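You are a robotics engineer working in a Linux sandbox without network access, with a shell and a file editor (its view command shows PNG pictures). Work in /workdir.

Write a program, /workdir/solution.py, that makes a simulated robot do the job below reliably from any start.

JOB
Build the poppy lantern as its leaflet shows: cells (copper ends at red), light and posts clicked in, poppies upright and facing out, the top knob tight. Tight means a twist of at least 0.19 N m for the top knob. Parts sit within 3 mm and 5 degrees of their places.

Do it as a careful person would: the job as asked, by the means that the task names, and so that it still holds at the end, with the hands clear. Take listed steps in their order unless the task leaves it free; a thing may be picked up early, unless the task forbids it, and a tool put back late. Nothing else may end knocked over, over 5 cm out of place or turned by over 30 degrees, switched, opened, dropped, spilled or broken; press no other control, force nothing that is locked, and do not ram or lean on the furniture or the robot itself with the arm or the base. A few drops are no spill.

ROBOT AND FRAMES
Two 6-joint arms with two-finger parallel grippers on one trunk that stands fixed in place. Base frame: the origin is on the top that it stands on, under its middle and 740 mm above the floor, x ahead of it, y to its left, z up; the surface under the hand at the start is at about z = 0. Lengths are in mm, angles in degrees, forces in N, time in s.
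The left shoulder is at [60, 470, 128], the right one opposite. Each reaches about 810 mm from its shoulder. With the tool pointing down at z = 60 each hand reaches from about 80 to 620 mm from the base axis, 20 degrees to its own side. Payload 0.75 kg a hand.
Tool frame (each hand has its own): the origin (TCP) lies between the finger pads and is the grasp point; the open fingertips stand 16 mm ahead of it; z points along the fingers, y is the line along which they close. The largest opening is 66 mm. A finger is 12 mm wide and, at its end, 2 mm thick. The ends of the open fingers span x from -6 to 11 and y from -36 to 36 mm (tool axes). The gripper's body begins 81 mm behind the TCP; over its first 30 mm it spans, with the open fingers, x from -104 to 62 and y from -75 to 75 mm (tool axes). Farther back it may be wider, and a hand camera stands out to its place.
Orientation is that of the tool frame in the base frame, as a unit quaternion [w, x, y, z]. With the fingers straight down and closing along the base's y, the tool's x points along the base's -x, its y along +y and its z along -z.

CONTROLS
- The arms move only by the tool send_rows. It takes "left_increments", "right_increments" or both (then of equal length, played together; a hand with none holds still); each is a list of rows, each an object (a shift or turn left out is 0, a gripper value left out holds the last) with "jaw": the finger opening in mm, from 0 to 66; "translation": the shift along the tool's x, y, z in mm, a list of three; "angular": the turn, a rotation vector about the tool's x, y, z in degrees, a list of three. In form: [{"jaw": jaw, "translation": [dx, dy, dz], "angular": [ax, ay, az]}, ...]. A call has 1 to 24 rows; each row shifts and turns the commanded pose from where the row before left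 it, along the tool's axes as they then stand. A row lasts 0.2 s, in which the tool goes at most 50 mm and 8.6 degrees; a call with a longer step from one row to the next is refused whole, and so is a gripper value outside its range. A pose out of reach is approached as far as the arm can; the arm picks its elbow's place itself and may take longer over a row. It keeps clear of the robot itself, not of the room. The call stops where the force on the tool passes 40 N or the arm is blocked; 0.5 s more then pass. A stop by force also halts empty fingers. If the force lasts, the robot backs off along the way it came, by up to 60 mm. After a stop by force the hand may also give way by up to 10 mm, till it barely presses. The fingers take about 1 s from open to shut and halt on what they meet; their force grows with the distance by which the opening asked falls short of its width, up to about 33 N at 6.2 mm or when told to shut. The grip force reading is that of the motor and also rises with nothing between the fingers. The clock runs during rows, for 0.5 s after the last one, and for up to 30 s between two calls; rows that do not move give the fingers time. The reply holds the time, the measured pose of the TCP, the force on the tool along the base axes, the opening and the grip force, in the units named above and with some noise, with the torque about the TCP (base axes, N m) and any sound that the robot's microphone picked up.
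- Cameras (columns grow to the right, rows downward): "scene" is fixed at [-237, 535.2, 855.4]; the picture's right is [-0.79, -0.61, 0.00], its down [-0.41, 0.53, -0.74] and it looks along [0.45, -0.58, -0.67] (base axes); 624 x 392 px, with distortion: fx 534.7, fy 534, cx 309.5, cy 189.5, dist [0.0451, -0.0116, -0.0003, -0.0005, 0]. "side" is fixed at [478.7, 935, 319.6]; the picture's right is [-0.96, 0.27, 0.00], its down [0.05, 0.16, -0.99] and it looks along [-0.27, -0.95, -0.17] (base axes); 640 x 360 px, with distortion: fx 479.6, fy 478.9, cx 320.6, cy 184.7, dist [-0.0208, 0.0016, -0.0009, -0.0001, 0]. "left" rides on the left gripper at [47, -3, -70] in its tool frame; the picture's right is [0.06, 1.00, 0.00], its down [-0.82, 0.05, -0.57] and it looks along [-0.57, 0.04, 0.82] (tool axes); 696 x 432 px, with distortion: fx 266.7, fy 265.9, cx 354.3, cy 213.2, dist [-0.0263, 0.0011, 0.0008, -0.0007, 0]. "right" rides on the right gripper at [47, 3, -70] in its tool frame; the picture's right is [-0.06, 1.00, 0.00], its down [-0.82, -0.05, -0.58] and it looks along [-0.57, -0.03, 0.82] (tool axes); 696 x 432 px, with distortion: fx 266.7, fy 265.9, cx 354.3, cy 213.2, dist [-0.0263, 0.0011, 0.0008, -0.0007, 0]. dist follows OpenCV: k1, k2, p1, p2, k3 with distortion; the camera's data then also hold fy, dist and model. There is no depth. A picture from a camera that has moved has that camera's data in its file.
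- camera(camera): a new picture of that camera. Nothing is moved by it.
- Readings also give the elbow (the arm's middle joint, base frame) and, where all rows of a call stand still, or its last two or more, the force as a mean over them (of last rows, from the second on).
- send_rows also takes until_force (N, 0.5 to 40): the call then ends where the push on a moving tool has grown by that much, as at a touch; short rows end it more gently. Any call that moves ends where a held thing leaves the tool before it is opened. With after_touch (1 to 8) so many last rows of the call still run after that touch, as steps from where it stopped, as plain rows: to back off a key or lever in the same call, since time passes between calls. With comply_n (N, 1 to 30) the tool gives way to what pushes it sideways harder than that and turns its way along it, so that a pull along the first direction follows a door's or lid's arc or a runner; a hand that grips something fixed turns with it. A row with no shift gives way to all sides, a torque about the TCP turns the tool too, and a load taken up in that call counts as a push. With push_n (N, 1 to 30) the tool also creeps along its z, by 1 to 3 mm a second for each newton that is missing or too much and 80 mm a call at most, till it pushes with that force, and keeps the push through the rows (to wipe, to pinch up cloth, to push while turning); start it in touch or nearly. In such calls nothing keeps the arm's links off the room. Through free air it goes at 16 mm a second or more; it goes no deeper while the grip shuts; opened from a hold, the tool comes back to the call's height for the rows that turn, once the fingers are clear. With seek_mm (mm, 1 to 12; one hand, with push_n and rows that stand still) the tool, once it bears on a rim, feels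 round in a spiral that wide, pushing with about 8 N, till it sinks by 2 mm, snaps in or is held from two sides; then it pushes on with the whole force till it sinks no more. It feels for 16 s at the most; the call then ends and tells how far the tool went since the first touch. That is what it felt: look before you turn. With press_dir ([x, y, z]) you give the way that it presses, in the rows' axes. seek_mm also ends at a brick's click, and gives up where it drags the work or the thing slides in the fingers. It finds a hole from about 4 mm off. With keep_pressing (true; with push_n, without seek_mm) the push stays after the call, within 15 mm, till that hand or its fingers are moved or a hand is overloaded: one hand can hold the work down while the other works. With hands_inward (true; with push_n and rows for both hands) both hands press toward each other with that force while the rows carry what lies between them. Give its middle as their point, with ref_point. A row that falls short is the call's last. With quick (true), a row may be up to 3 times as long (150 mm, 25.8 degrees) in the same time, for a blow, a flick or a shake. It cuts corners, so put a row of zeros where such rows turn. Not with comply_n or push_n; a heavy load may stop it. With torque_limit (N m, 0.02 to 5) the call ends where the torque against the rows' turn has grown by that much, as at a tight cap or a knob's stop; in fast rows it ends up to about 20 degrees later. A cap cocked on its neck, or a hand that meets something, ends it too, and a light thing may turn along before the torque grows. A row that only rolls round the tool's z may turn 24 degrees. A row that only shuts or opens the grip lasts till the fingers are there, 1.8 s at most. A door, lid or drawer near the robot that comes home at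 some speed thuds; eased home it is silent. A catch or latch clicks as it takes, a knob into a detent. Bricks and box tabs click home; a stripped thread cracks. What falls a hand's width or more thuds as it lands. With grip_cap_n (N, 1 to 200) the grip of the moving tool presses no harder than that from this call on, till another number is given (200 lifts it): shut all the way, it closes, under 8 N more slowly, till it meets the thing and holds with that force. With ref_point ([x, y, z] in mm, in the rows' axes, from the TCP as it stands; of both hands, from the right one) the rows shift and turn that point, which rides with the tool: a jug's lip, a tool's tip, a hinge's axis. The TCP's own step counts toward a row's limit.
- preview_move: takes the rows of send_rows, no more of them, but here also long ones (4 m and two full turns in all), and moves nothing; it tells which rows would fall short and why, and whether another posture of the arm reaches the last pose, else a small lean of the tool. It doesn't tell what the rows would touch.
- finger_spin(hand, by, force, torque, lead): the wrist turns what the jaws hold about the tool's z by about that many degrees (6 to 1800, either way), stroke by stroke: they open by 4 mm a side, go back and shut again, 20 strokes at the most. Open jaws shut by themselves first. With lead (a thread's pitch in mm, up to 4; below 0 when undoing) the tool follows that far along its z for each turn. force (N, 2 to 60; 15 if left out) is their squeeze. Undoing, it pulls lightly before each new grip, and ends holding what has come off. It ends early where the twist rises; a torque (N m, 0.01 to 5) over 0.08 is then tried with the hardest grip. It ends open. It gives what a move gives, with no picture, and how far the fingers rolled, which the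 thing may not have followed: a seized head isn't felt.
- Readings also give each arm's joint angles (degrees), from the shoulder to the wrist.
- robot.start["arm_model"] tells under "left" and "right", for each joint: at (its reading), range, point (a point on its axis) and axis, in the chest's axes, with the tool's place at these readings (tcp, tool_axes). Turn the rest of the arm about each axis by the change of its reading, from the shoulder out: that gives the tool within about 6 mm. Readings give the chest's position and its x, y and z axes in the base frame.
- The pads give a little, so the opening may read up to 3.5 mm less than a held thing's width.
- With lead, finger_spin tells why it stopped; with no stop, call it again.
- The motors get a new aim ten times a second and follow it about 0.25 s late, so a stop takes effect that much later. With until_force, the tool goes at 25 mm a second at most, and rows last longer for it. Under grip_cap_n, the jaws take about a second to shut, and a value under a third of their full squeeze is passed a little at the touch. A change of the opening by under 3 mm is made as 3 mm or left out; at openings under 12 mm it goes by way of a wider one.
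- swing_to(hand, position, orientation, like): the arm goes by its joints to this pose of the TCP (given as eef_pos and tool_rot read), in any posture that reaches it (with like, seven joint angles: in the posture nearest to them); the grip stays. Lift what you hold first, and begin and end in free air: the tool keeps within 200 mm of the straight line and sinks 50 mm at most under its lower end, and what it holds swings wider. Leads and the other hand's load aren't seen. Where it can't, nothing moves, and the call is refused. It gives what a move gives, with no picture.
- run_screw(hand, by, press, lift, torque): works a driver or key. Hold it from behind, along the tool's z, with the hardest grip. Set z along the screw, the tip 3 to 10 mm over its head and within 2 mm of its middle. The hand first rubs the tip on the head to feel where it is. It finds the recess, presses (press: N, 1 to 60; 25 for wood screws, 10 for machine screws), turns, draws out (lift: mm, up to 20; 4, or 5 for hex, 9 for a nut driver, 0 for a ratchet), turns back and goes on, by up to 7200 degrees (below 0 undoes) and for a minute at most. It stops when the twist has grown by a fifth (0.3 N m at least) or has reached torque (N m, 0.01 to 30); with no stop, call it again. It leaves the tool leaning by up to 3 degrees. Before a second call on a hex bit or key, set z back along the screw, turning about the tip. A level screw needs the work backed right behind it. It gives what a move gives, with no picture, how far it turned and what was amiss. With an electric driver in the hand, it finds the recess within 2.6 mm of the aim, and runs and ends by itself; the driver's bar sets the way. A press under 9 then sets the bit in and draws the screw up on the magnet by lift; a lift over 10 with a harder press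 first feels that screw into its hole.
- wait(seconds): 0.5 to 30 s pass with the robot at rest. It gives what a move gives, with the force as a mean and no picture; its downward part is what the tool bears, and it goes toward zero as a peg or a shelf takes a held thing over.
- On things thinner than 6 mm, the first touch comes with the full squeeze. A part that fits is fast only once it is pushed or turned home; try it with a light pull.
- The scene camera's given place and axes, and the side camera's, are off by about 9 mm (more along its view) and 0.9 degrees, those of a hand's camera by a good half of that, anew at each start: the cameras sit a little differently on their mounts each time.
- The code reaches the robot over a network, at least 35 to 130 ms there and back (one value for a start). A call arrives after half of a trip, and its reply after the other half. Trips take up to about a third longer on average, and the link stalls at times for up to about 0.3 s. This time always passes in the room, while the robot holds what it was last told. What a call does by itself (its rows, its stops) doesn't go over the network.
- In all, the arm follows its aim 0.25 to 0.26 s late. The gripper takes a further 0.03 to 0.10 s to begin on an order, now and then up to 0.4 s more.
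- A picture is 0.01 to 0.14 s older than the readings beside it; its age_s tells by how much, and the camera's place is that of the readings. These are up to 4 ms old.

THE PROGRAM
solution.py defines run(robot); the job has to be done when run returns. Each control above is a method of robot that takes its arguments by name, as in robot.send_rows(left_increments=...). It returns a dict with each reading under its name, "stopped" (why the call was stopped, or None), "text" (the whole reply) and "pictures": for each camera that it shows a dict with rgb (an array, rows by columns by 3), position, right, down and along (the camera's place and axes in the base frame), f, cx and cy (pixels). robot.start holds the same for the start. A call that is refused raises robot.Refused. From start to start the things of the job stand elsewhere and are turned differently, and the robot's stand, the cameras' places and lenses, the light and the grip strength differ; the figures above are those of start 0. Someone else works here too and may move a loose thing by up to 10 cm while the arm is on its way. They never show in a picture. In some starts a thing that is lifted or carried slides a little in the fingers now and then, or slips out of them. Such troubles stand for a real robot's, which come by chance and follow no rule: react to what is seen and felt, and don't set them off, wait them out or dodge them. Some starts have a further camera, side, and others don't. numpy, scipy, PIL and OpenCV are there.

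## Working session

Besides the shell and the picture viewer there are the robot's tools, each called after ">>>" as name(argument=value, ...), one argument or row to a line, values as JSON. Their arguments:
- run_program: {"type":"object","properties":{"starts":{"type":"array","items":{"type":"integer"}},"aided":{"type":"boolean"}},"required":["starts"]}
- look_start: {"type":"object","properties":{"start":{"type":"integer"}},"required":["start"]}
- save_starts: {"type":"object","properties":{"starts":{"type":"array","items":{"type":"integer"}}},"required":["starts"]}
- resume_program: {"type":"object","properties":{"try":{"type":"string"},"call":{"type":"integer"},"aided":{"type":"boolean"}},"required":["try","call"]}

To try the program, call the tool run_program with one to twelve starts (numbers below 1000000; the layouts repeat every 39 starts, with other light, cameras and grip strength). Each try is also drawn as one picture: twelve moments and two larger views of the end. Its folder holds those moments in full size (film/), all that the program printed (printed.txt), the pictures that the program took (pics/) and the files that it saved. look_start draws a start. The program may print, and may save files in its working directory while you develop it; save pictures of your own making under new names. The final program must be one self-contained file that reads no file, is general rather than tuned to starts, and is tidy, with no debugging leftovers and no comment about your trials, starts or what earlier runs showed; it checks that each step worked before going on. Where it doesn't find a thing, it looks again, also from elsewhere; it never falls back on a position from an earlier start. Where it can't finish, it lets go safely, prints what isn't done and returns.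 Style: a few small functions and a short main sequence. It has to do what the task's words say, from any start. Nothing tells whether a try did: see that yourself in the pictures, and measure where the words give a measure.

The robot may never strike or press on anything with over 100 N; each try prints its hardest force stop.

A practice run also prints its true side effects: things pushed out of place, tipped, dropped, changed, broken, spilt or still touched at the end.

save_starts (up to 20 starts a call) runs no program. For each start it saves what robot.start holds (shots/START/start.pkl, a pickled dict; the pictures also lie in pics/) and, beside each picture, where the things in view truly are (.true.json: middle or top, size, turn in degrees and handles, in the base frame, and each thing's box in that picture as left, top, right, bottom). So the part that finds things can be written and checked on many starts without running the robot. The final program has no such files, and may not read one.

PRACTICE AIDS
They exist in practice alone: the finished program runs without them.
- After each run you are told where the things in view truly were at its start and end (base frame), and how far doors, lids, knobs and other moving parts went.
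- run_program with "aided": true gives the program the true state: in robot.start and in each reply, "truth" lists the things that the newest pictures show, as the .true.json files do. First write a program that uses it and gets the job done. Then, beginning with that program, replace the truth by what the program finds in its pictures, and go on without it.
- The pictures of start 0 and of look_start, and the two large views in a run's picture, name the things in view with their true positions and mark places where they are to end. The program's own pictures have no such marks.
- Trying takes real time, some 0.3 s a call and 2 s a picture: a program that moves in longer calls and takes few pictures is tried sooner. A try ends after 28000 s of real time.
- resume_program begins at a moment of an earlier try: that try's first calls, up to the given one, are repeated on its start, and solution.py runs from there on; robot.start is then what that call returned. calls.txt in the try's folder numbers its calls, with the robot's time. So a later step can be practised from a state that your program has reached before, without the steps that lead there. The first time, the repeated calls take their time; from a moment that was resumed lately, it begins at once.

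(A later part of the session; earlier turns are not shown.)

```bash
cd /workdir && ls && ls src runs && wc -l src/* *.py
```

```text
dims.py
dry.py
fit.py
geo.py
kin.py
lay.py
mont.py
pics
plot.py
runs
shots
solution.py
src
start0
t1.py
t10.py
t11.py
t12.py
t13.py
t14.py
t2.py
t3.py
t4.py
t5.py
t6.py
t7.py
t8.py
t9.py
v
xarm.py
xrun.py
runs:
002_start1
004_start0
005_start0
006_start0
006_start2
007_start0
007_start2
007_start5
008_start0
009_start0
010_start0
011_start0
012_start0
013_start0
014_start0
015_start1
015_start11
015_start13
015_start16
015_start17
015_start20
015_start22
015_start24
015_start26
015_start27
015_start3
015_start8

src:
a_math.py
b_arm.py
c_space.py
x1.py
x2.py
   72 src/a_math.py
  139 src/b_arm.py
  108 src/c_space.py
   58 src/x1.py
   48 src/x2.py
   62 dims.py
   24 dry.py
   90 fit.py
   45 geo.py
   23 kin.py
   10 lay.py
   14 mont.py
   13 plot.py
  367 solution.py
    8 t1.py
   10 t10.py
   21 t11.py
   14 t12.py
    9 t13.py
    6 t14.py
   29 t2.py
   45 t3.py
    8 t4.py
   37 t5.py
   18 t6.py
    8 t7.py
   17 t8.py
   37 t9.py
   56 xarm.py
   40 xrun.py
 1436 total
```

```bash
cd /workdir && cat src/a_math.py src/b_arm.py
```

```text
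"""Builds the poppy lantern: cells, light stick, posts, panes, top frame, roof and knob.

Lengths are in mm, angles in degrees, poses are 4x4 matrices in the base frame.
"""
import itertools

import cv2
import numpy as np
from scipy import ndimage
from scipy.optimize import least_squares
from scipy.spatial import ConvexHull
from scipy.spatial.distance import cdist
from scipy.spatial.transform import Rotation

norm = np.linalg.norm


class Trouble(Exception):
    """A step did not work."""


# ---------------------------------------------------------------- poses

def shift(x=0., y=0., z=0.):
    T = np.eye(4)
    T[:3, 3] = x, y, z
    return T


def turn(axis, angle):
    i, j = {'x': (1, 2), 'y': (2, 0), 'z': (0, 1)}[axis]
    c, s = np.cos(np.radians(angle)), np.sin(np.radians(angle))
    T = np.eye(4)
    T[i, i], T[i, j], T[j, i], T[j, j] = c, -s, s, c
    return T


def pose(R, p):
    T = np.eye(4)
    T[:3, :3], T[:3, 3] = R, p
    return T


def inv(T):
    return pose(T[:3, :3].T, -T[:3, :3].T @ T[:3, 3])


def apply(T, points):
    return np.asarray(points, float) @ T[:3, :3].T + T[:3, 3]


def twist(v):
    """The pose of a shift and a rotation vector."""
    return pose(cv2.Rodrigues(np.radians(v[3:]))[0], v[:3])


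def untwist(T):
    return np.r_[T[:3, 3], Rotation.from_matrix(T[:3, :3]).as_rotvec(degrees=True)]


def wrap(angle, period=360):
    return (angle + period / 2) % period - period / 2


def heading(v):
    return np.degrees(np.arctan2(v[1], v[0]))


DOWN = turn('y', 180)
UP = np.array([0., 0., 1.])


# ---------------------------------------------------------------- arms

SHOULDER = {'left': np.array([60., 470., 128.]), 'right': np.array([60., -470., 128.])}
MOUNT = {'left': twist([47.4, -3.2, -69.7, -28.06, -26.4, 83.64]),
         'right': twist([47.3, 2.8, -69.2, -26.84, -28.53, 90.22])}
LOWEST = np.array([-165, -98, 8, -165, 15, -168])
HIGHEST = np.array([165, 66, 172, 165, 122, 168])
UPPER_ARM, FOREARM, HAND = np.hypot(59.55, 300), 300, 200
KINK = heading([300, 59.55])


def links(hand, q):
    """The frames of the upper arm, the forearm and the tool."""
    upper = shift(*SHOULDER[hand]) @ turn('z', q[0]) @ turn('y', q[1])
    fore = upper @ shift(59.55, 0, 300) @ turn('y', q[2]) @ turn('z', q[3])
    return upper, fore, fore @ shift(z=FOREARM) @ turn('y', q[4]) @ shift(z=HAND) @ turn('z', q[5])


def forward(hand, q):
    return links(hand, q)[2]


def inverse(hand, T):
    """The joint angles for a tool pose, elbow up and wrist bent down; None out of reach."""
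    w = T[:3, 3] - HAND * T[:3, 2] - SHOULDER[hand]
    c = (w @ w - UPPER_ARM ** 2 - FOREARM ** 2) / (2 * UPPER_ARM * FOREARM)
    if abs(c) > 1:
        return None
    s = np.sqrt(1 - c * c)
    waist, elbow = heading(w), heading([c, s]) + KINK
    shoulder = heading([w[2], norm(w[:2])]) - heading([UPPER_ARM + FOREARM * c, FOREARM * s]) - KINK
    M = (turn('y', -shoulder - elbow) @ turn('z', -waist) @ T)[:3, :3]
    wrist = heading(M[:2, 2]), heading([M[2, 2], norm(M[:2, 2])]), heading([-M[2, 0], M[2, 1]])
    return np.array([waist, shoulder, elbow, *wrist])


def in_range(q):
    return (LOWEST < q).all() and (q < HIGHEST).all()


def sag(q):
    """How far the soft joints hang below their aim."""
    reach = 300 * np.sin(np.radians(q[1] + q[2])) + UPPER_ARM * np.sin(np.radians(q[1] + KINK))
    return np.array([0, .0022 * reach, .5, 0, 0, 0])


PLAY = np.array([.3, 1.3, .8, .6, .7, .5])     # a free joint rests at most this far from its aim
LAG = np.array([.15, .8, .25, .15, -.05, .2])  # how far it trails at the end of a run-up
RUN_UP = np.array([.8, 2.6, 0, 1.4, 0, 1.4])


class Arm:
    """One arm with its camera. Joint angles q are true ones: readings plus calibrated offsets."""

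    def __init__(self, robot, hand):
        self.robot, self.hand = robot, hand
        self.offsets, self.mount = np.zeros(6), MOUNT[hand]
        self.load = None
        self.note(robot.start)
        self.aim = self.reading - sag(self.reading)

    def note(self, reply):
        w, x, y, z = reply[self.hand + '_tool_rot']
        R = Rotation.from_quat([x, y, z, w]).as_matrix()
        self.reading = inverse(self.hand, pose(R, reply[self.hand + '_eef_pos']))
        self.width, self.reply = reply[self.hand + '_width'], reply

    @property
    def q(self):
        return self.reading + self.offsets

    @property
    def T(self):
        return forward(self.hand, self.q)

    def solve(self, T):
        """Joint angles for T, or None if they are out of range."""
        q = inverse(self.hand, T)
        return q if q is not None and in_range(q) else None

    def send(self, path, jaw=None, **options):
        """Aims at these joint angles, one row each; tells whether all rows were run."""
        for first in range(0, len(path), 24):
            rows = []
            for q in path[first:first + 24]:
                T = forward(self.hand, self.aim)
                step = untwist(inv(T) @ forward(self.hand, q - self.offsets - sag(q)))
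                step = np.r_[step[:3].round(1), step[3:].round(2)]
                rows.append({'translation': step[:3].tolist(), 'angular': step[3:].tolist()})
                self.aim = inverse(self.hand, T @ twist(step))
            if jaw is not None:
                rows[0]['jaw'] = float(np.clip(jaw, 0, 66))
            self.note(self.robot.send_rows(**{self.hand + '_increments': rows}, **options))
            if self.reply['stopped']:
                self.aim = self.reading - sag(self.reading)
                return False
        return True

    @property
    def goal(self):
        """The joint angles that the present aim stands for."""
        return self.aim + self.offsets + sag(self.reading)

    def glide(self, way, speed=30, **options):
        """Follows joint waypoints with a soft start and stop, at about speed mm a row."""
        way = np.array([self.goal, *way])
        dense = np.vstack([np.linspace(a, b, 6)[:-1] for a, b in zip(way, way[1:])] + [way[-1]])
        tools = [forward(self.hand, q) for q in dense]
        steps = [untwist(inv(a) @ b) for a, b in zip(tools, tools[1:])]
        cost = np.cumsum([0] + [max(norm(s[:3]), 5 * norm(s[3:]), 1e-6) for s in steps]) / speed
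        rows = int(cost[-1]) + 3
        pace = np.minimum(1, np.minimum(np.arange(1, rows + 1), np.arange(rows, 0, -1)) / 3)
        at = np.cumsum(pace) / pace.sum() * cost[-1]
        path = np.stack([np.interp(at, cost, joint) for joint in dense.T], 1)
        return self.send(path, **options)

    def slide(self, T, speed=12, **options):
        """Moves the tool along a straight line."""
        start = forward(self.hand, self.goal)
        way = [inverse(self.hand, start @ twist(f * untwist(inv(start) @ T))) for f in np.linspace(0, 1, 7)[1:]]
        if any(q is None for q in way):
            raise Trouble('a straight move is out of reach')
        return self.glide(way, speed, **options)

    def jaw(self, width, **options):
        self.send([self.goal] * 4, jaw=width, **options)

    def resync(self):
        """Sets the aim afresh, after the robot has shifted it by itself."""
        rest = self.reading - sag(self.reading)
        self.aim = np.clip(self.aim, rest - PLAY, rest + PLAY)
        T = forward(self.hand, self.aim)
        x, y, z, w = Rotation.from_matrix(T[:3, :3]).as_quat().tolist()
        self.note(self.robot.swing_to(hand=self.hand, position=T[:3, 3].tolist(), orientation=[w, x, y, z]))

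    def look(self):
        return View(self, self.robot.camera(camera=self.hand)['pictures'][self.hand])
```

```bash
cd /workdir && cat src/c_space.py src/x2.py
```

```text
# ---------------------------------------------------------------- free space

def finger_balls():
    balls = []
    for z, count in (14, 5), (10, 5), (5, 4), (-2, 3), (-10, 3), (-20, 3), (-32, 3), (-46, 4), (-62, 3):
        back = min(15 - z, 56)
        r = 1.1 + .165 * back
        xs = np.linspace(-2 - .42 * back + r, 9.3 + .28 * back - r, count)
        balls += [(x, .095 * back + r, z, r) for x in xs]
    return np.array(balls)


FINGER_BALLS = finger_balls()
BODY_BALLS = np.array([(x, y, -90, 19) for x in (-9, 9) for y in np.linspace(-64, 64, 8)]
                      + [(52, 0, -82, 16), (35, 0, -88, 10), (0, 0, -122, 35), (-28, 0, -112, 24),
                         (0, 0, -160, 42), (0, 0, -200, 42)]
                      + [(x, y, z, 22) for x, z in ((-90, -114), (-68, -124), (-50, -130)) for y in (-9, 9)])
FOREARM_BALLS = np.array([(0, 0, z, r) for z, r in ((0, 40), (50, 28), (90, 26), (130, 26), (170, 28),
                                                    (205, 32), (240, 34))])
UPPER_BALLS = np.array([(0, 0, z, 28) for z in range(60, 301, 48)])
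PLINTH_BALLS = np.array([(0, 0, -80, 80), (0, 0, -10, 70)]
                        + [(80 * np.cos(a), 80 * np.sin(a), -128, 26) for a in np.arange(16) * np.pi / 8])
POLE_BALLS = np.array([(5, 0, 20, 55), (0, 0, 65, 42)] + [(-.2 * z + 15, 0, z, 34) for z in range(100, 560, 40)])


def placed(T, balls):
    return np.c_[apply(T, balls[:, :3]), balls[:, 3]]


def hand_balls(width):
    finger = FINGER_BALLS + [0, width / 2, 0, 0]
    return np.vstack([finger, finger * [1, -1, 1, 1], BODY_BALLS])


def ball_gap(a, b):
    return (cdist(a[:, :3], b[:, :3]) - a[:, 3:] - b[:, 3]).min()


class Space:
    """What one arm has to keep clear of: the table, the things on it and the robot itself."""

    def __init__(self, arm, things, other=None):
        self.arm = arm
        boxes = [(inv(t.T @ shift(*middle)), half) for t in things for middle, half in t.kind.boxes]
        self.turns = np.array([T[:3, :3] for T, _ in boxes]).reshape(-1, 3).T
        self.shifts = np.array([T[:3, 3] for T, _ in boxes]).ravel()
        self.halves = np.array([half for _, half in boxes]).ravel()
        self.balls = np.vstack([POLE_BALLS] + [PLINTH_BALLS + [*p, 0] for p in SHOULDER.values()])
        if other:
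            upper, fore, tool = links(other.hand, other.q)
            self.balls = np.vstack([self.balls, placed(upper, UPPER_BALLS), placed(fore, FOREARM_BALLS),
                                    placed(tool, self.body(other.width, other.load))])

    @staticmethod
    def body(width, load=None):
        """The hand and what it holds, in the tool frame."""
        return np.vstack([hand_balls(width)] + ([placed(load.grip, load.kind.balls)] if load else []))

    def gap(self, q, body):
        """The least distance from the arm with this hand to anything."""
        upper, fore, tool = links(self.arm.hand, q)
        hand, fore, upper = placed(tool, body), placed(fore, FOREARM_BALLS), placed(upper, UPPER_BALLS)
        balls = np.vstack([hand, fore, upper[3:]])
        beyond = np.maximum(np.abs(balls[:, :3] @ self.turns + self.shifts) - self.halves, 0) ** 2
        boxes = np.sqrt(beyond.reshape(len(balls), -1, 3).sum(2).min(1, initial=1e6)) - balls[:, 3]
        own = ball_gap(hand, np.vstack([fore[:-1], upper])) + 14
        return min(boxes.min(), (balls[:, 2] - balls[:, 3]).min(), ball_gap(balls, self.balls), own)

    def room(self, T, body):
        q = self.arm.solve(T)
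        return -1 if q is None else self.gap(q, body)

    def passes(self, a, b, body, margin):
        """Whether the joint move from a to b keeps the margin; near its ends their own gaps will do."""
        steps = int(np.abs(b - a) @ [9, 9, 8, 5, 5, 2] / 15) + 2
        first, last = self.gap(a, body), self.gap(b, body)
        for k in np.argsort(np.arange(steps) * .618 % 1):
            q = a + (b - a) * (k + .5) / steps
            need = min(margin, first - 1 + k, last - 1 + steps - 1 - k)
            if self.gap(q, body) < need:
                return False
        return True

    def raised(self, q, by):
        """q with the tool lifted, and drawn in as far as the reach demands."""
        T = forward(self.arm.hand, q)
        inward = (SHOULDER[self.arm.hand] - T[:3, 3]) * [1, 1, 0]
        lifted = (self.arm.solve(shift(*(f * inward + by * UP)) @ T) for f in (0, .05, .1, .2, .3))
        return next((p for p in lifted if p is not None), q)

    def route(self, goal, body, margin=20):
        """Joint waypoints from where the arm stands to the goal, or None."""
        start, rng = self.arm.q, np.random.default_rng(0)
        lifts = [(0, 0), (60, 60), (120, 40), (40, 120), (120, 120), (200, 200)]
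        for attempt in range(150):
            up, down = lifts[attempt % len(lifts)]
            way = [self.raised(start, up), self.raised(goal, down), goal] if up else [goal]
            if attempt >= len(lifts):
                via = (start + goal) / 2 + rng.normal([0, -15, -5, 0, 0, 0], [20, 15, 20, 25, 20, 40])
                if not in_range(via):
                    continue
                way.insert(len(way) // 2, via)
            if (all(self.gap(q, body) > margin for q in way[:-1])
                    and all(self.passes(a, b, body, margin) for a, b in zip([start] + way, way))):
                return way
        return None


import pickle
class View:
    def __init__(self, arm, picture): self.hand, self.picture, self.width = arm.hand, picture, arm.width
class K: pass
def block(lo, hi):
    t = K(); t.T = np.eye(4); t.kind = K(); lo, hi = np.array(lo, float), np.array(hi, float); t.kind.boxes = [((lo + hi) / 2, (hi - lo) / 2)]; return t
SURVEY = {'right': [(330, -420, 90), (290, -300, 90), (340, -200, 90), (210, -90, 90), (180, -130, -90), (340, -190, -90), (280, -280, -90)],
          'left': [(330, 140, -90), (200, 80, -90), (280, 60, 90)]}
PARK = {'left': shift(300, 400, 300) @ DOWN, 'right': shift(320, -400, 290) @ DOWN}
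def view_pose(c, d, az, el, roll=0):
    R = turn('z', az) @ turn('y', 16 - el) @ DOWN @ turn('z', roll)
    return shift(*c) @ R @ shift(d * np.sin(np.radians(16)) - 47, 0, 70 - d * np.cos(np.radians(16)))
def run(robot):
    np.set_printoptions(suppress=True, linewidth=200, precision=2)
    L, R = Arm(robot, 'left'), Arm(robot, 'right'); log = []; rng = np.random.default_rng(0)
    things = [block((60, -400, 0), (700, 400, 130)), block((200, -600, 0), (700, 600, 130)), block((530, -600, 0), (800, 700, 280)), block((-400, -900, 0), (900, -560, 900))]
    truth = robot.start.get('truth')
    def go(A, T):
        way = Space(A, things, L if A is R else R).route(A.solve(T), Space.body(A.width))
        if way is None: print('no route', A.hand, T[:3, 3]); return False
        if not A.glide(way): print('stopped', A.reply['stopped'])
        for k in A.reply:
            if 'leant' in k: print(k, A.reply[k])
        return True
    def snap(A, tag):
        r = robot.camera(camera=A.hand); log.append((tag, A.hand, r['pictures'][A.hand], {k: v for k, v in A.reply.items() if k != 'pictures'}, r.get('truth')))
    go(L, PARK['left']); L.resync()
    for A in (R, L):
        for x, y, yaw in SURVEY[A.hand]:
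            if go(A, shift(x, y, 270) @ turn('z', yaw) @ DOWN): snap(A, 'survey')
        def walk(o):
            if isinstance(o, dict):
                if o.get('name') == 'lantern base': yield o
                for v in o.values(): yield from walk(v)
            elif isinstance(o, (list, tuple)):
                for v in o: yield from walk(v)
        c = np.array(next(walk([truth] + [l[4] for l in log]))['centre'], float)
        S = Space(A, things, L if A is R else R); C = []
        for i in range(3000):
            T = view_pose(c, rng.uniform(200, 330), rng.uniform(-180, 180), rng.uniform(0, 50), rng.uniform(-60, 60))
            if S.room(T, Space.body(66)) > 25: C.append((T, A.solve(T)))
            if len(C) > 150: break
        ch = [min(C, key=lambda t: np.abs(t[1] - A.q).sum())]
        for i in range(7): ch.append(max(C, key=lambda t: min(norm((t[1] - u[1]) * [2, 1.5, 1.5, 1.5, 1.5, .5]) for u in ch)))
        for T, q in sorted(ch, key=lambda t: -t[1][5]):
            if go(A, T): snap(A, 'base')
        go(A, PARK[A.hand])
    pickle.dump((robot.start, log), open('log.pkl', 'wb'))
```

```bash
cd /workdir && cat geo.py fit.py dims.py t9.py t10.py t12.py mont.py dry.py plot.py
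```

```text
import numpy as np, cv2
from scipy.spatial.transform import Rotation as Rot
from scipy.optimize import least_squares
from scipy import ndimage
def rot(axis,deg): return Rot.from_euler(axis,deg,degrees=True).as_matrix()
def pose(R=np.eye(3),p=(0,0,0)):
    T=np.eye(4);T[:3,:3]=R;T[:3,3]=p;return T
def inv(T): return pose(T[:3,:3].T,-T[:3,:3].T@T[:3,3])
def apply(T,P): return np.asarray(P,float)@T[:3,:3].T+T[:3,3]
def twist(v): return pose(Rot.from_rotvec(v[3:],degrees=True).as_matrix(),v[:3])
def untwist(T): return np.r_[T[:3,3],Rot.from_matrix(T[:3,:3]).as_rotvec(degrees=True)]
def tool(r,h):
    w,x,y,z=r[h+'_tool_rot']; return pose(Rot.from_quat([x,y,z,w]).as_matrix(),r[h+'_eef_pos'])
class View:
    def __init__(s,p):
        s.rgb=np.asarray(p['rgb']); s.f=np.array([p['f'],p.get('fy',p['f'])]); s.c=np.array([p['cx'],p['cy']]); s.dist=np.array(p.get('dist',[0]*5),float)
        R=np.array([p['right'],p['down'],p['along']]).T
        s.T=pose(Rot.from_matrix(R).as_matrix(),p['position'])
        s.K=np.array([[s.f[0],0,s.c[0]],[0,s.f[1],s.c[1]],[0,0,1]])
    def pix(s,C):
        x=C[...,0]/C[...,2];y=C[...,1]/C[...,2];k1,k2,p1,p2,k3=s.dist;r=x*x+y*y
        g=1+r*(k1+r*(k2+r*k3))
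        return np.stack([x*g+2*p1*x*y+p2*(r+2*x*x),y*g+p1*(r+2*y*y)+2*p2*x*y],-1)*s.f+s.c
    def project(s,P): return s.pix(apply(inv(s.T),P))
    def rays(s,uv):
        n=cv2.undistortPoints(np.asarray(uv,float).reshape(-1,1,2),s.K,s.dist)[:,0]
        return np.c_[n,np.ones(len(n))]
    def on_plane(s,uv,z):
        d=s.rays(uv)@s.T[:3,:3].T; o=s.T[:3,3]
        return o+d*((z-o[2])/d[:,2])[:,None]
    def rectify(s,T,half,scale):
        g=np.arange(-half,half,1/scale)+.5/scale
        X,Y=np.meshgrid(g,-g); uv=s.project(apply(T,np.stack([X,Y,0*X],-1))).astype(np.float32)
        return cv2.remap(s.rgb,uv[...,0],uv[...,1],cv2.INTER_CUBIC)
def load(f):
    import json
    from PIL import Image
    p=json.load(open(f[:-4]+'.json')); p['rgb']=np.array(Image.open(f).convert('RGB')); return View(p)
def gam(im,g=.55): return (255*(im/255.)**g).astype(np.uint8)
def save(f,im): cv2.imwrite(f,np.ascontiguousarray(im[...,::-1]))
def grid(ims,cols):
    h=max(i.shape[0] for i in ims);w=max(i.shape[1] for i in ims)
    W=np.zeros((h*((len(ims)+cols-1)//cols),w*cols,3),np.uint8)
    for k,i in enumerate(ims): W[(k//cols)*h:(k//cols)*h+i.shape[0],(k%cols)*w:(k%cols)*w+i.shape[1]]=i
    return W
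from geo import *
from scipy.spatial import ConvexHull
def box(x,y,z): return np.array([[a,b,c] for a in x for b in y for c in z],float)
def pm(a,c=0): return (c-a,c+a)
def ring(r,z,n=24,c=(0,0),ph=0):
    a=np.arange(n)*2*np.pi/n+np.radians(ph); return np.c_[c[0]+r*np.cos(a),c[1]+r*np.sin(a),np.full(n,z)]
def square(h,z,c=(0,0)): return ring(h*2**.5,z,4,c,45)
def lathe(prof,n=24,c=(0,0),ph=0): return np.vstack([ring(r,z,n,c,ph) for r,z in prof])
class Shape:
    def __init__(s,solids,loops=(),step=2.0):
        s.planes=[];E=[]
        for k,P in enumerate(solids):
            h=ConvexHull(P); s.planes.append(np.unique(h.equations.round(5),axis=0))
            for i,(tri,nb) in enumerate(zip(h.simplices,h.neighbors)):
                for m,j in enumerate(nb):
                    if j>i and h.equations[i,:3]@h.equations[j,:3]<.9999:
                        a,b=np.delete(tri,m); E.append((P[a],P[b],h.equations[i,:3],h.equations[j,:3],k))
        for P,n in loops:
            E+=[(a,b,n,n,-1) for a,b in zip(P,np.roll(P,-1,0))]
        rows=[]
        for e,(a,b,n1,n2,k) in enumerate(E):
            L=np.linalg.norm(b-a); m=max(1,int(L/step))
            rows+=[np.r_[a+(b-a)*(i+.5)/m,(b-a)/L,n1,n2,k,L/m,e] for i in range(m)]
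        A=np.array(rows); keep=np.ones(len(A),bool)
        for k,pl in enumerate(s.planes):
            keep&=~((A[:,12]!=k)&(A[:,12]>=0)&((A[:,:3]@pl[:,:3].T+pl[:,3]).max(1)<.05))
        A=A[keep]; s.P,s.D,s.n1,s.n2,s.k,s.len,s.e=A[:,:3],A[:,3:6],A[:,6:9],A[:,9:12],A[:,12],A[:,13],A[:,14]
        s.sharp=((s.n1*s.n2).sum(1)<.8)|(s.k<0)
        s.solids=solids
    def hides(s,eye,P,grow=-.15):
        out=np.zeros(len(P),bool)
        for pl in s.planes:
            a=pl[:,:3]@eye+pl[:,3]-grow; b=P@pl[:,:3].T+pl[:,3]-grow
            t=a/np.where(a==b,1e-9,a-b)
            lo=np.where((a>0),np.where(b<0,t,2),0).max(1); hi=np.where((a<=0)&(b>0),t,1).min(1)
            out|=lo<hi
        return out
    def seen(s,eye):
        v=eye-s.P; f1=(v*s.n1).sum(1)>0; f2=(v*s.n2).sum(1)>0
        i=np.flatnonzero((f1!=f2)|(f1&s.sharp))
        return i[~s.hides(eye,s.P[i])]
def peaks(v,uv,n,reach,gamma=1.):
    t=np.arange(-reach-1,reach+1.01,.5); d=n[:,::-1]*[1,-1]
    img=v.rgb.astype(np.float32)
    if gamma!=1: img=255*(img/255)**gamma
    pr=0
    for o in (-1,0,1):
        q=(uv[:,None]+t[None,:,None]*n[:,None]+o*d[:,None]).astype(np.float32)
        pr=pr+cv2.remap(img,q[...,0],q[...,1],cv2.INTER_CUBIC,borderMode=cv2.BORDER_REPLICATE)/3
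    g=np.linalg.norm(pr[:,3:]-pr[:,:-3],axis=2); tm=(t[3:]+t[:-3])/2
    lev=np.linalg.norm(pr[:,3:]+pr[:,:-3],axis=2)/2
    a,b,c=g[:,:-2],g[:,1:-1],g[:,2:]
    pk=(b>a)&(b>=c)
    off=tm[1:-1]+.25*(a-c)/np.where(pk,a-2*b+c,-1)*pk
    st=b/(5+.04*lev[:,1:-1]); st=np.where(pk,st**3/(1+st**3),0)
    return off,st
def samples(v,sh,T,others=(),mask=None):
    Tc=inv(v.T)@T; i=sh.seen(inv(Tc)[:3,3]); W=apply(T,sh.P[i])
    for o,To in others:
        k=~o.hides(apply(inv(To),v.T[:3,3]),apply(inv(To),W)); i=i[k];W=W[k]
    C=apply(Tc,sh.P[i]); k=(C[:,2]>10)&(np.abs(C[:,:2]).max(1)<1.6*C[:,2]); i=i[k];C=C[k]
    uv=v.pix(C); d=v.pix(C+.1*sh.D[i]@Tc[:3,:3].T)-uv; L=np.linalg.norm(d,axis=1)+1e-9
    n=d[:,::-1]*[1,-1]/L[:,None]; h,w=v.rgb.shape[:2]
    k=(uv>3).all(1)&(uv<[w-4,h-4]).all(1)
    if mask is not None: k[k]=~mask[uv[k,1].astype(int),uv[k,0].astype(int)]
    return i[k],uv[k],n[k],np.minimum(1,L[k]*10*sh.len[i[k]]/3)
def fit_pose(v,sh,T0,sig,reaches=(12,5,2.5),others=(),mask=None,gamma=1.):
    """T=T0@twist(x), prior sig"""
    sig=np.array(sig,float); x=np.zeros(6)
    for reach in reaches:
        T=T0@twist(x); i,uv,n,w=samples(v,sh,T,others,mask)
        if len(i)<8: return T,0,None
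        off,st=peaks(v,uv,n,reach,gamma)
        J=np.stack([((v.project(apply(T0@twist(x+.01*e),sh.P[i]))-uv)*n).sum(1)*100 for e in np.eye(6)],1)
        dx=np.zeros(6)
        for s in np.geomspace(reach/2,max(.5,reach/8),8):
            r=off-(J@dx)[:,None]; l=st*np.exp(-.5*(r/s)**2); tot=l.sum(1); tgt=(l*off).sum(1)/(tot+1e-9); ww=w*tot/(tot+.25)
            H=(J.T*ww)@J/s**2/4+np.diag(sig**-2.); dx=np.linalg.solve(H,(J.T*ww)@tgt/s**2/4-x/sig**2)
        x+=dx
    return T0@twist(x),ww.sum()/w.sum(),dict(i=i,uv=uv,n=n,w=ww,tgt=tgt,res=tgt-J@dx,H=H)
def overlay(v,items,crop=None,scale=3,g=.55):
    h,w=v.rgb.shape[:2]
    U=[samples(v,sh,T,[(a,b) for a,b in items if b is not T])[1] for sh,T in items]
    if crop is None:
        A=np.vstack(U); crop=(max(0,int(A[:,0].min()-20)),max(0,int(A[:,1].min()-20)),min(w,int(A[:,0].max()+20)),min(h,int(A[:,1].max()+20)))
    x0,y0,x1,y1=crop
    im=cv2.resize(gam(v.rgb[y0:y1,x0:x1],g),None,fx=scale,fy=scale,interpolation=cv2.INTER_CUBIC)
    for u,c in zip(U,[(0,255,0),(0,255,255),(255,255,0),(255,0,255)]*9):
        for p in u: cv2.circle(im,tuple((((p-[x0,y0]+.5)*scale-.5)*16).astype(int).tolist()),12,c,-1,cv2.LINE_AA,4)
    return im
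from fit import *
from t10 import crop
import pickle,sys
np.set_printoptions(suppress=True,linewidth=200,precision=2)
views,cal,TB=pickle.load(open('v/views9.pkl','rb'))
UP=np.array([0,0,1.])
def finger_mask():
    m=np.zeros((432,696),np.uint8)
    cv2.fillPoly(m,[np.array([[0,225],[255,155],[272,200],[195,432],[0,432]]),np.array([[696,205],[423,150],[410,190],[495,432],[696,432]])],1); return m>0
M=finger_mask()
def bind(solids,loops,sh):
    V=np.vstack(list(solids)+[p for p,n in loops]); W=np.zeros((len(sh.P),len(V)))
    own=np.concatenate([np.full(len(p),k) for k,p in enumerate(solids)]+[np.full(len(p),-1) for p,n in loops])
    for i,(p,d,k) in enumerate(zip(sh.P,sh.D,sh.k)):
        t=(V-p)@d; off=np.linalg.norm(V-p-t[:,None]*d,axis=1)+(own!=k)
        a=np.where((off<1e-5)&(t<0),t,-1e9).argmax(); b=np.where((off<1e-5)&(t>0),t,1e9).argmin()
        W[i,a]=t[b]/(t[b]-t[a]); W[i,b]=1-W[i,a]
    return W
def bundle(build,par,T,vs,sigT=(5,5,.1,.1,.1,5),sigV=(.5,.5,.5,.4,.4,.2),reaches=(8,5,3,2,2,1.5,1.5),sigP=2,others=(),step=1.5,mask=M):
    names=list(par); p0=np.array([par[k] for k in names],float); p=p0.copy(); n=len(p); xT=np.zeros(6); xv=np.zeros((len(vs),6))
    def verts(p): s,l=build(**dict(zip(names,p))); return np.vstack(list(s)+[a for a,b in l])
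    for reach in reaches:
        s,l=build(**dict(zip(names,p))); sh=Shape(s,l,step); W=bind(s,l,sh); dP=[W@(verts(p+.01*e)-verts(p)) for e in np.eye(n)]
        Js=[];offs=[];sts=[];ws=[]
        for k,v in enumerate(vs):
            Tk=T@twist(xT)@twist(xv[k]); i,uv,nn,w=samples(v,sh,Tk,others,mask)
            if len(i)<5: continue
            off,st=peaks(v,uv,nn,reach,2.2); J=np.zeros((len(i),n+6+6*len(vs)))
            for m in range(n): J[:,m]=((v.project(apply(Tk,sh.P[i]+dP[m][i]))-uv)*nn).sum(1)*100
            for m,e in enumerate(np.eye(6)): J[:,n+m]=J[:,n+6+6*k+m]=((v.project(apply(Tk@twist(.01*e),sh.P[i]))-uv)*nn).sum(1)*100
            Js.append(J);offs.append(off);sts.append(st);ws.append(w)
        J,off,st,w=np.vstack(Js),np.vstack(offs),np.vstack(sts),np.concatenate(ws)
        x=np.r_[p-p0,xT,xv.ravel()]; sig=np.r_[np.full(n,sigP),sigT,np.tile(sigV,len(vs))]; dx=0*x
        for s_ in np.geomspace(reach/2,max(.5,reach/8),8):
            r=off-(J@dx)[:,None]; l_=st*np.exp(-.5*(r/s_)**2); tot=l_.sum(1); tgt=(l_*off).sum(1)/(tot+1e-9); ww=w*tot/(tot+.25)
            H=(J.T*ww)@J/s_**2/4+np.diag(sig**-2.); dx=np.linalg.solve(H,(J.T*ww)@tgt/s_**2/4-x/sig**2)
        p+=dx[:n]; xT+=dx[n:n+6]; xv+=dx[n+6:].reshape(-1,6)
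    sd=np.sqrt(np.diag(np.linalg.inv(H)))
    print('score %.2f'%(ww.sum()/w.sum()),' '.join('%s=%.2f(%.2f)'%t for t in zip(names,p,sd)),'pose',xT,'views',np.abs(xv).max(0))
    s,l=build(**dict(zip(names,p))); return Shape(s,l,step),[T@twist(xT)@twist(x) for x in xv]
def show(v,sh,T,c,rad,out=500,g=.6,others=()):
    c=apply(T,c); p=v.project(np.array([c],float))[0]; d=apply(inv(v.T),c)[2]; s=out/(2*rad*v.f[0]/d); im=crop(v,c,rad,out,g)
    for q in samples(v,sh,T,others)[1]: cv2.circle(im,tuple(((out/2-s*(q-p))*16).astype(int).tolist()),14,(0,255,0),-1,cv2.LINE_AA,4)
    return im
Q=[(i,j) for i in(-1,1) for j in (-1,1)]
def frame(h,t,hp,hr,wi,wo,hub,hz,sr,sz):
    return [box(pm(h),pm(h),(0,t)),lathe([(hub,t-1),(hub,hz)]),lathe([(sr,hz-1),(sr,sz)],12)],[(ring(hr,t,12,(i*hp,j*hp)),UP) for i,j in Q]+[(square((wo-wi)/2,t,(i*(wo+wi)/2,j*(wo+wi)/2)),UP) for i,j in Q]
def roof(h,t,ap,br,bz,hr):
    return [np.vstack([box(pm(h),pm(h),(0,t)),[[0,0,ap]]]),lathe([(br,10),(br,bz)])],[(ring(hr,bz,12),UP)]
def base(h,z,hp,hh,ch,cx,ct,cy,cw,cz):
    return [box(pm(h),pm(h),(0,z))]+[box(pm(ct,i*cx),pm(cw,j*cy),(z-1,cz)) for i,j in Q],[(square(hh,z,(i*hp,j*hp)),UP) for i,j in Q]+[(square(ch,z),UP)]
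def stick(r,top,cr,c0,c1,f,f0,ch):
    return [lathe([(r,c1-1),(r,top-ch),(r-ch,top)]),lathe([(cr,c0),(cr,c1)]),box(pm(f),pm(f),(f0,c0+1))],[]
if __name__=='__main__':
    A=[]
    vs=views['r_frame']; sh,Ts=bundle(frame,dict(h=56,t=7,hp=46,hr=3.7,wi=5,wo=36,hub=10,hz=22,sr=3,sz=48),pose(rot('z',-166),[373,-337,0]),vs,sigP=3)
    A+=[show(vs[k],sh,Ts[k],[0,0,10],75) for k in (1,3,-1)]
    vs=views['r_roof']; sh,Ts=bundle(roof,dict(h=61,t=4,ap=26,br=13,bz=37,hr=3.5),pose(rot('z',-91),[395,-104,0]),vs,sigP=3)
    A+=[show(vs[k],sh,Ts[k],[0,0,10],85) for k in (0,3,-1)]
    vs=views['r_clips']+views['r_base']; sh,Ts=bundle(base,dict(h=62,z=26,hp=46,hh=5.2,ch=6.7,cx=27,ct=1.5,cy=27,cw=8,cz=41),TB,vs)
    A+=[show(vs[k],sh,Ts[k],[0,0,26],60) for k in (0,3,6)]
    save('v/a.png',grid(A,3))
from fit import *
from kin import *
import pickle
np.set_printoptions(suppress=True,linewidth=200,precision=2)
st,LL,RL=pickle.load(open('runs/009_start0/log.pkl','rb'))
UP=np.array([0,0,1.])
B=Shape([box(pm(62),pm(62),(0,26))],[(square(5.2,26,(i*46.1,j*46.1)),UP) for i in(-1,1) for j in (-1,1)]+[(square(6.7,26),UP)])
def finger_mask():
    m=np.zeros((432,696),np.uint8)
    cv2.fillPoly(m,[np.array([[0,225],[255,155],[272,200],[195,432],[0,432]]),np.array([[696,205],[423,150],[410,190],[495,432],[696,432]])],1); return m>0
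M=finger_mask(); rng=np.random.default_rng(0)
T0=pose(rot('z',-97),[229,-102,0]); views={}
cal={}
for h,log in (('right',RL),('left',LL)):
    Ms=np.array([untwist(inv(tool(r,h))@View(p['pictures'][h]).T) for t,r,p in log]); print(h,Ms.mean(0),Ms.std(0)); MO=twist(Ms.mean(0))
    D=[]
    for t,r,p in log:
        if t not in('base','clips'): continue
        v=View(p['pictures'][h]); best=None
        for k in range(40):
            T,sc,d=fit_pose(v,B,T0@twist(rng.normal(size=6)*[8,8,5,1,1,2]*(k>0)),[10,10,10,4,4,4],(20,10,5,2.5,2.5),mask=M,gamma=2.2)
            if d is not None and len(d['i'])>200 and (best is None or sc>best[1]): best=T,sc,d
        if best is None or best[1]<.55: continue
        T,sc,d=best; print(t,round(sc,2),untwist(inv(T0)@T))
        D.append((ik(h,v.T@inv(MO)),inv(v.T)@T,np.linalg.cholesky(d['H']).T))
    def resid(x,raw=False):
        o=[]
        for q,CT,W in D:
            e=untwist(inv(CT)@inv(frames(h,q+np.r_[x[:5],0])[-1]@MO@twist(x[5:11]))@T0@twist([x[11],x[12],0,0,0,x[13]])); o.append(e if raw else e/[.3,.3,.4,.3,.3,.1])
        return np.array(o) if raw else np.r_[np.concatenate(o),x/np.r_[1,1,1,3,3,5,5,5,3,3,3,[.3,.3,.3] if h=='right' else [.01,.01,.01]]]
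    s=least_squares(resid,np.zeros(14),loss='soft_l1'); x=s.x; print(x); print(resid(x,True))
    T0=T0@twist([x[11],x[12],0,0,0,x[13]]); cal[h]=(np.r_[x[:5],0],MO,MO@twist(x[5:11]))
    for t,r,p in log:
        v=View(p['pictures'][h]); v.T=frames(h,ik(h,v.T@inv(MO))+cal[h][0])[-1]@cal[h][2]; v.r=r
        views.setdefault(h[0]+'_'+t,[]).append(v)
pickle.dump((views,cal,T0),open('v/views9.pkl','wb'))
save('v/a.png',grid([gam(v.rgb[::-1,::-1][120:,120:576],.7) for v in views['l_hand']],4))
from fit import *
import pickle,sys
views,cal,T0=pickle.load(open('v/views9.pkl','rb'))
def crop(v,c,rad,out=400,g=.6):
    p=v.project(np.array([c],float))[0]; d=apply(inv(v.T),c)[2]; r=rad*v.f[0]/d
    s=out/(2*r); A=np.array([[-s,0,out/2+s*p[0]],[0,-s,out/2+s*p[1]]])
    return gam(cv2.warpAffine(v.rgb,A,(out,out),flags=cv2.INTER_CUBIC),g)
if __name__=='__main__':
    k=sys.argv[1]; c=eval(sys.argv[2]); rad=float(sys.argv[3]); out=int(sys.argv[4]); cols=int(sys.argv[5])
    save('v/a.png',grid([crop(v,c,rad,out) for v in views[k]],cols))
import json,glob,pickle,numpy as np
from kin import *
def things(k):
    out=[]
    for f in sorted(glob.glob(f'shots/{k}/pics/*.true.json')):
        for t in json.load(open(f))['things']:
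            if not any(u['name']==t['name'] and u.get('centre')==t.get('centre') for u in out): out.append(t)
    return out
if __name__=='__main__':
  for k in range(39):
    T=things(k); s=pickle.load(open(f'shots/{k}/start.pkl','rb'))
    g=lambda n:' '.join('(%d,%d|%d)'%(*t['centre'][:2],t['yaw']) for t in T if n in t['name'] and 'centre' in t)
    print(k,'leaf',g('leaflet'),'B',g('lantern base'),'F',g('top frame'),'K',g('top knob'),'C',g('lantern cell'),'S',g('light stick'),'L',np.round(s['left_eef_pos']).astype(int),'R',np.round(s['right_eef_pos']).astype(int))
  print({t['name'] for k in range(39) for t in things(k)})
import sys
from PIL import Image, ImageDraw
# usage: mont.py out cols scale rot files...
out,cols,scale,rot=sys.argv[1],int(sys.argv[2]),float(sys.argv[3]),int(sys.argv[4])
ims=[]
for f in sys.argv[5:]:
    im=Image.open(f).convert('RGB').rotate(rot)
    im=im.resize((int(im.width*scale),int(im.height*scale)),Image.LANCZOS)
    ImageDraw.Draw(im).text((3,3),f.split('/')[-1],fill=(255,255,0))
    ims.append(im)
w=max(i.width for i in ims);h=max(i.height for i in ims)
W=Image.new('RGB',(w*cols,h*((len(ims)+cols-1)//cols)))
for i,im in enumerate(ims): W.paste(im,((i%cols)*w,(i//cols)*h))
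W.save(out)
# kinematic dry run of solution.py
import pickle,sys,numpy as np,time
import solution as S
from geo import *
from t12 import things
class Fake:
    Refused=Exception
    def __init__(s,k): s.start=pickle.load(open(f'shots/{k}/start.pkl','rb')); s.start['truth']=things(k); s.r=dict(s.start); s.T={h:tool(s.r,h) for h in('left','right')}; s.n=0;s.p=0;s.rows=0
    def reply(s):
        s.r=dict(s.r); s.n+=1
        for h in s.T:
            x,y,z,w=Rot.from_matrix(s.T[h][:3,:3]).as_quat(); s.r[h+'_eef_pos']=s.T[h][:3,3]; s.r[h+'_tool_rot']=[w,x,y,z]
        return s.r
    def send_rows(s,**k):
        for h in s.T:
            for row in k.get(h+'_increments',[]):
                assert np.linalg.norm(row['translation'])<50 and np.linalg.norm(row['angular'])<8.6,row
                s.T[h]=s.T[h]@twist(np.r_[row['translation'],row['angular']]); s.rows+=1
        return s.reply()
    def swing_to(s,**k): return s.reply()
    def wait(s,**k): return s.reply()
    def camera(s,**k): s.p+=1; return s.start
for k in map(int,sys.argv[1:]):
    t=time.time(); f=Fake(k); S.run(f); print(k,f.n,f.p,f.rows,round(time.time()-t,1))
import numpy as np, cv2
COL=[(200,0,0),(0,150,0),(0,0,220),(200,120,0),(160,0,160),(0,150,150),(0,0,0)]
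def plot(series,title='',w=420,h=300):
    im=np.full((h,w,3),255,np.uint8); X=np.concatenate([s[0] for s in series]);Y=np.concatenate([s[1] for s in series])
    x0,x1,y0,y1=X.min(),X.max(),Y.min(),Y.max(); x1+=1e-9;y1+=1e-9
    f=lambda x,y:(int(40+(x-x0)/(x1-x0)*(w-50)),int(h-20-(y-y0)/(y1-y0)*(h-40)))
    for y in np.linspace(y0,y1,5): cv2.line(im,f(x0,y),f(x1,y),(225,225,225)); cv2.putText(im,'%.2f'%y,(0,f(x0,y)[1]),0,.35,(0,0,0))
    for x in np.linspace(x0,x1,5): cv2.putText(im,'%.2f'%x,(f(x,y0)[0]-20,h-4),0,.35,(0,0,0))
    for s,c in zip(series,COL*3):
        P=[f(x,y) for x,y in zip(*s)]
        for a,b in zip(P,P[1:]): cv2.line(im,a,b,c,1,cv2.LINE_AA)
        for a in P: cv2.circle(im,a,2,c,-1)
    cv2.putText(im,title,(45,12),0,.45,(0,0,0)); return im
```

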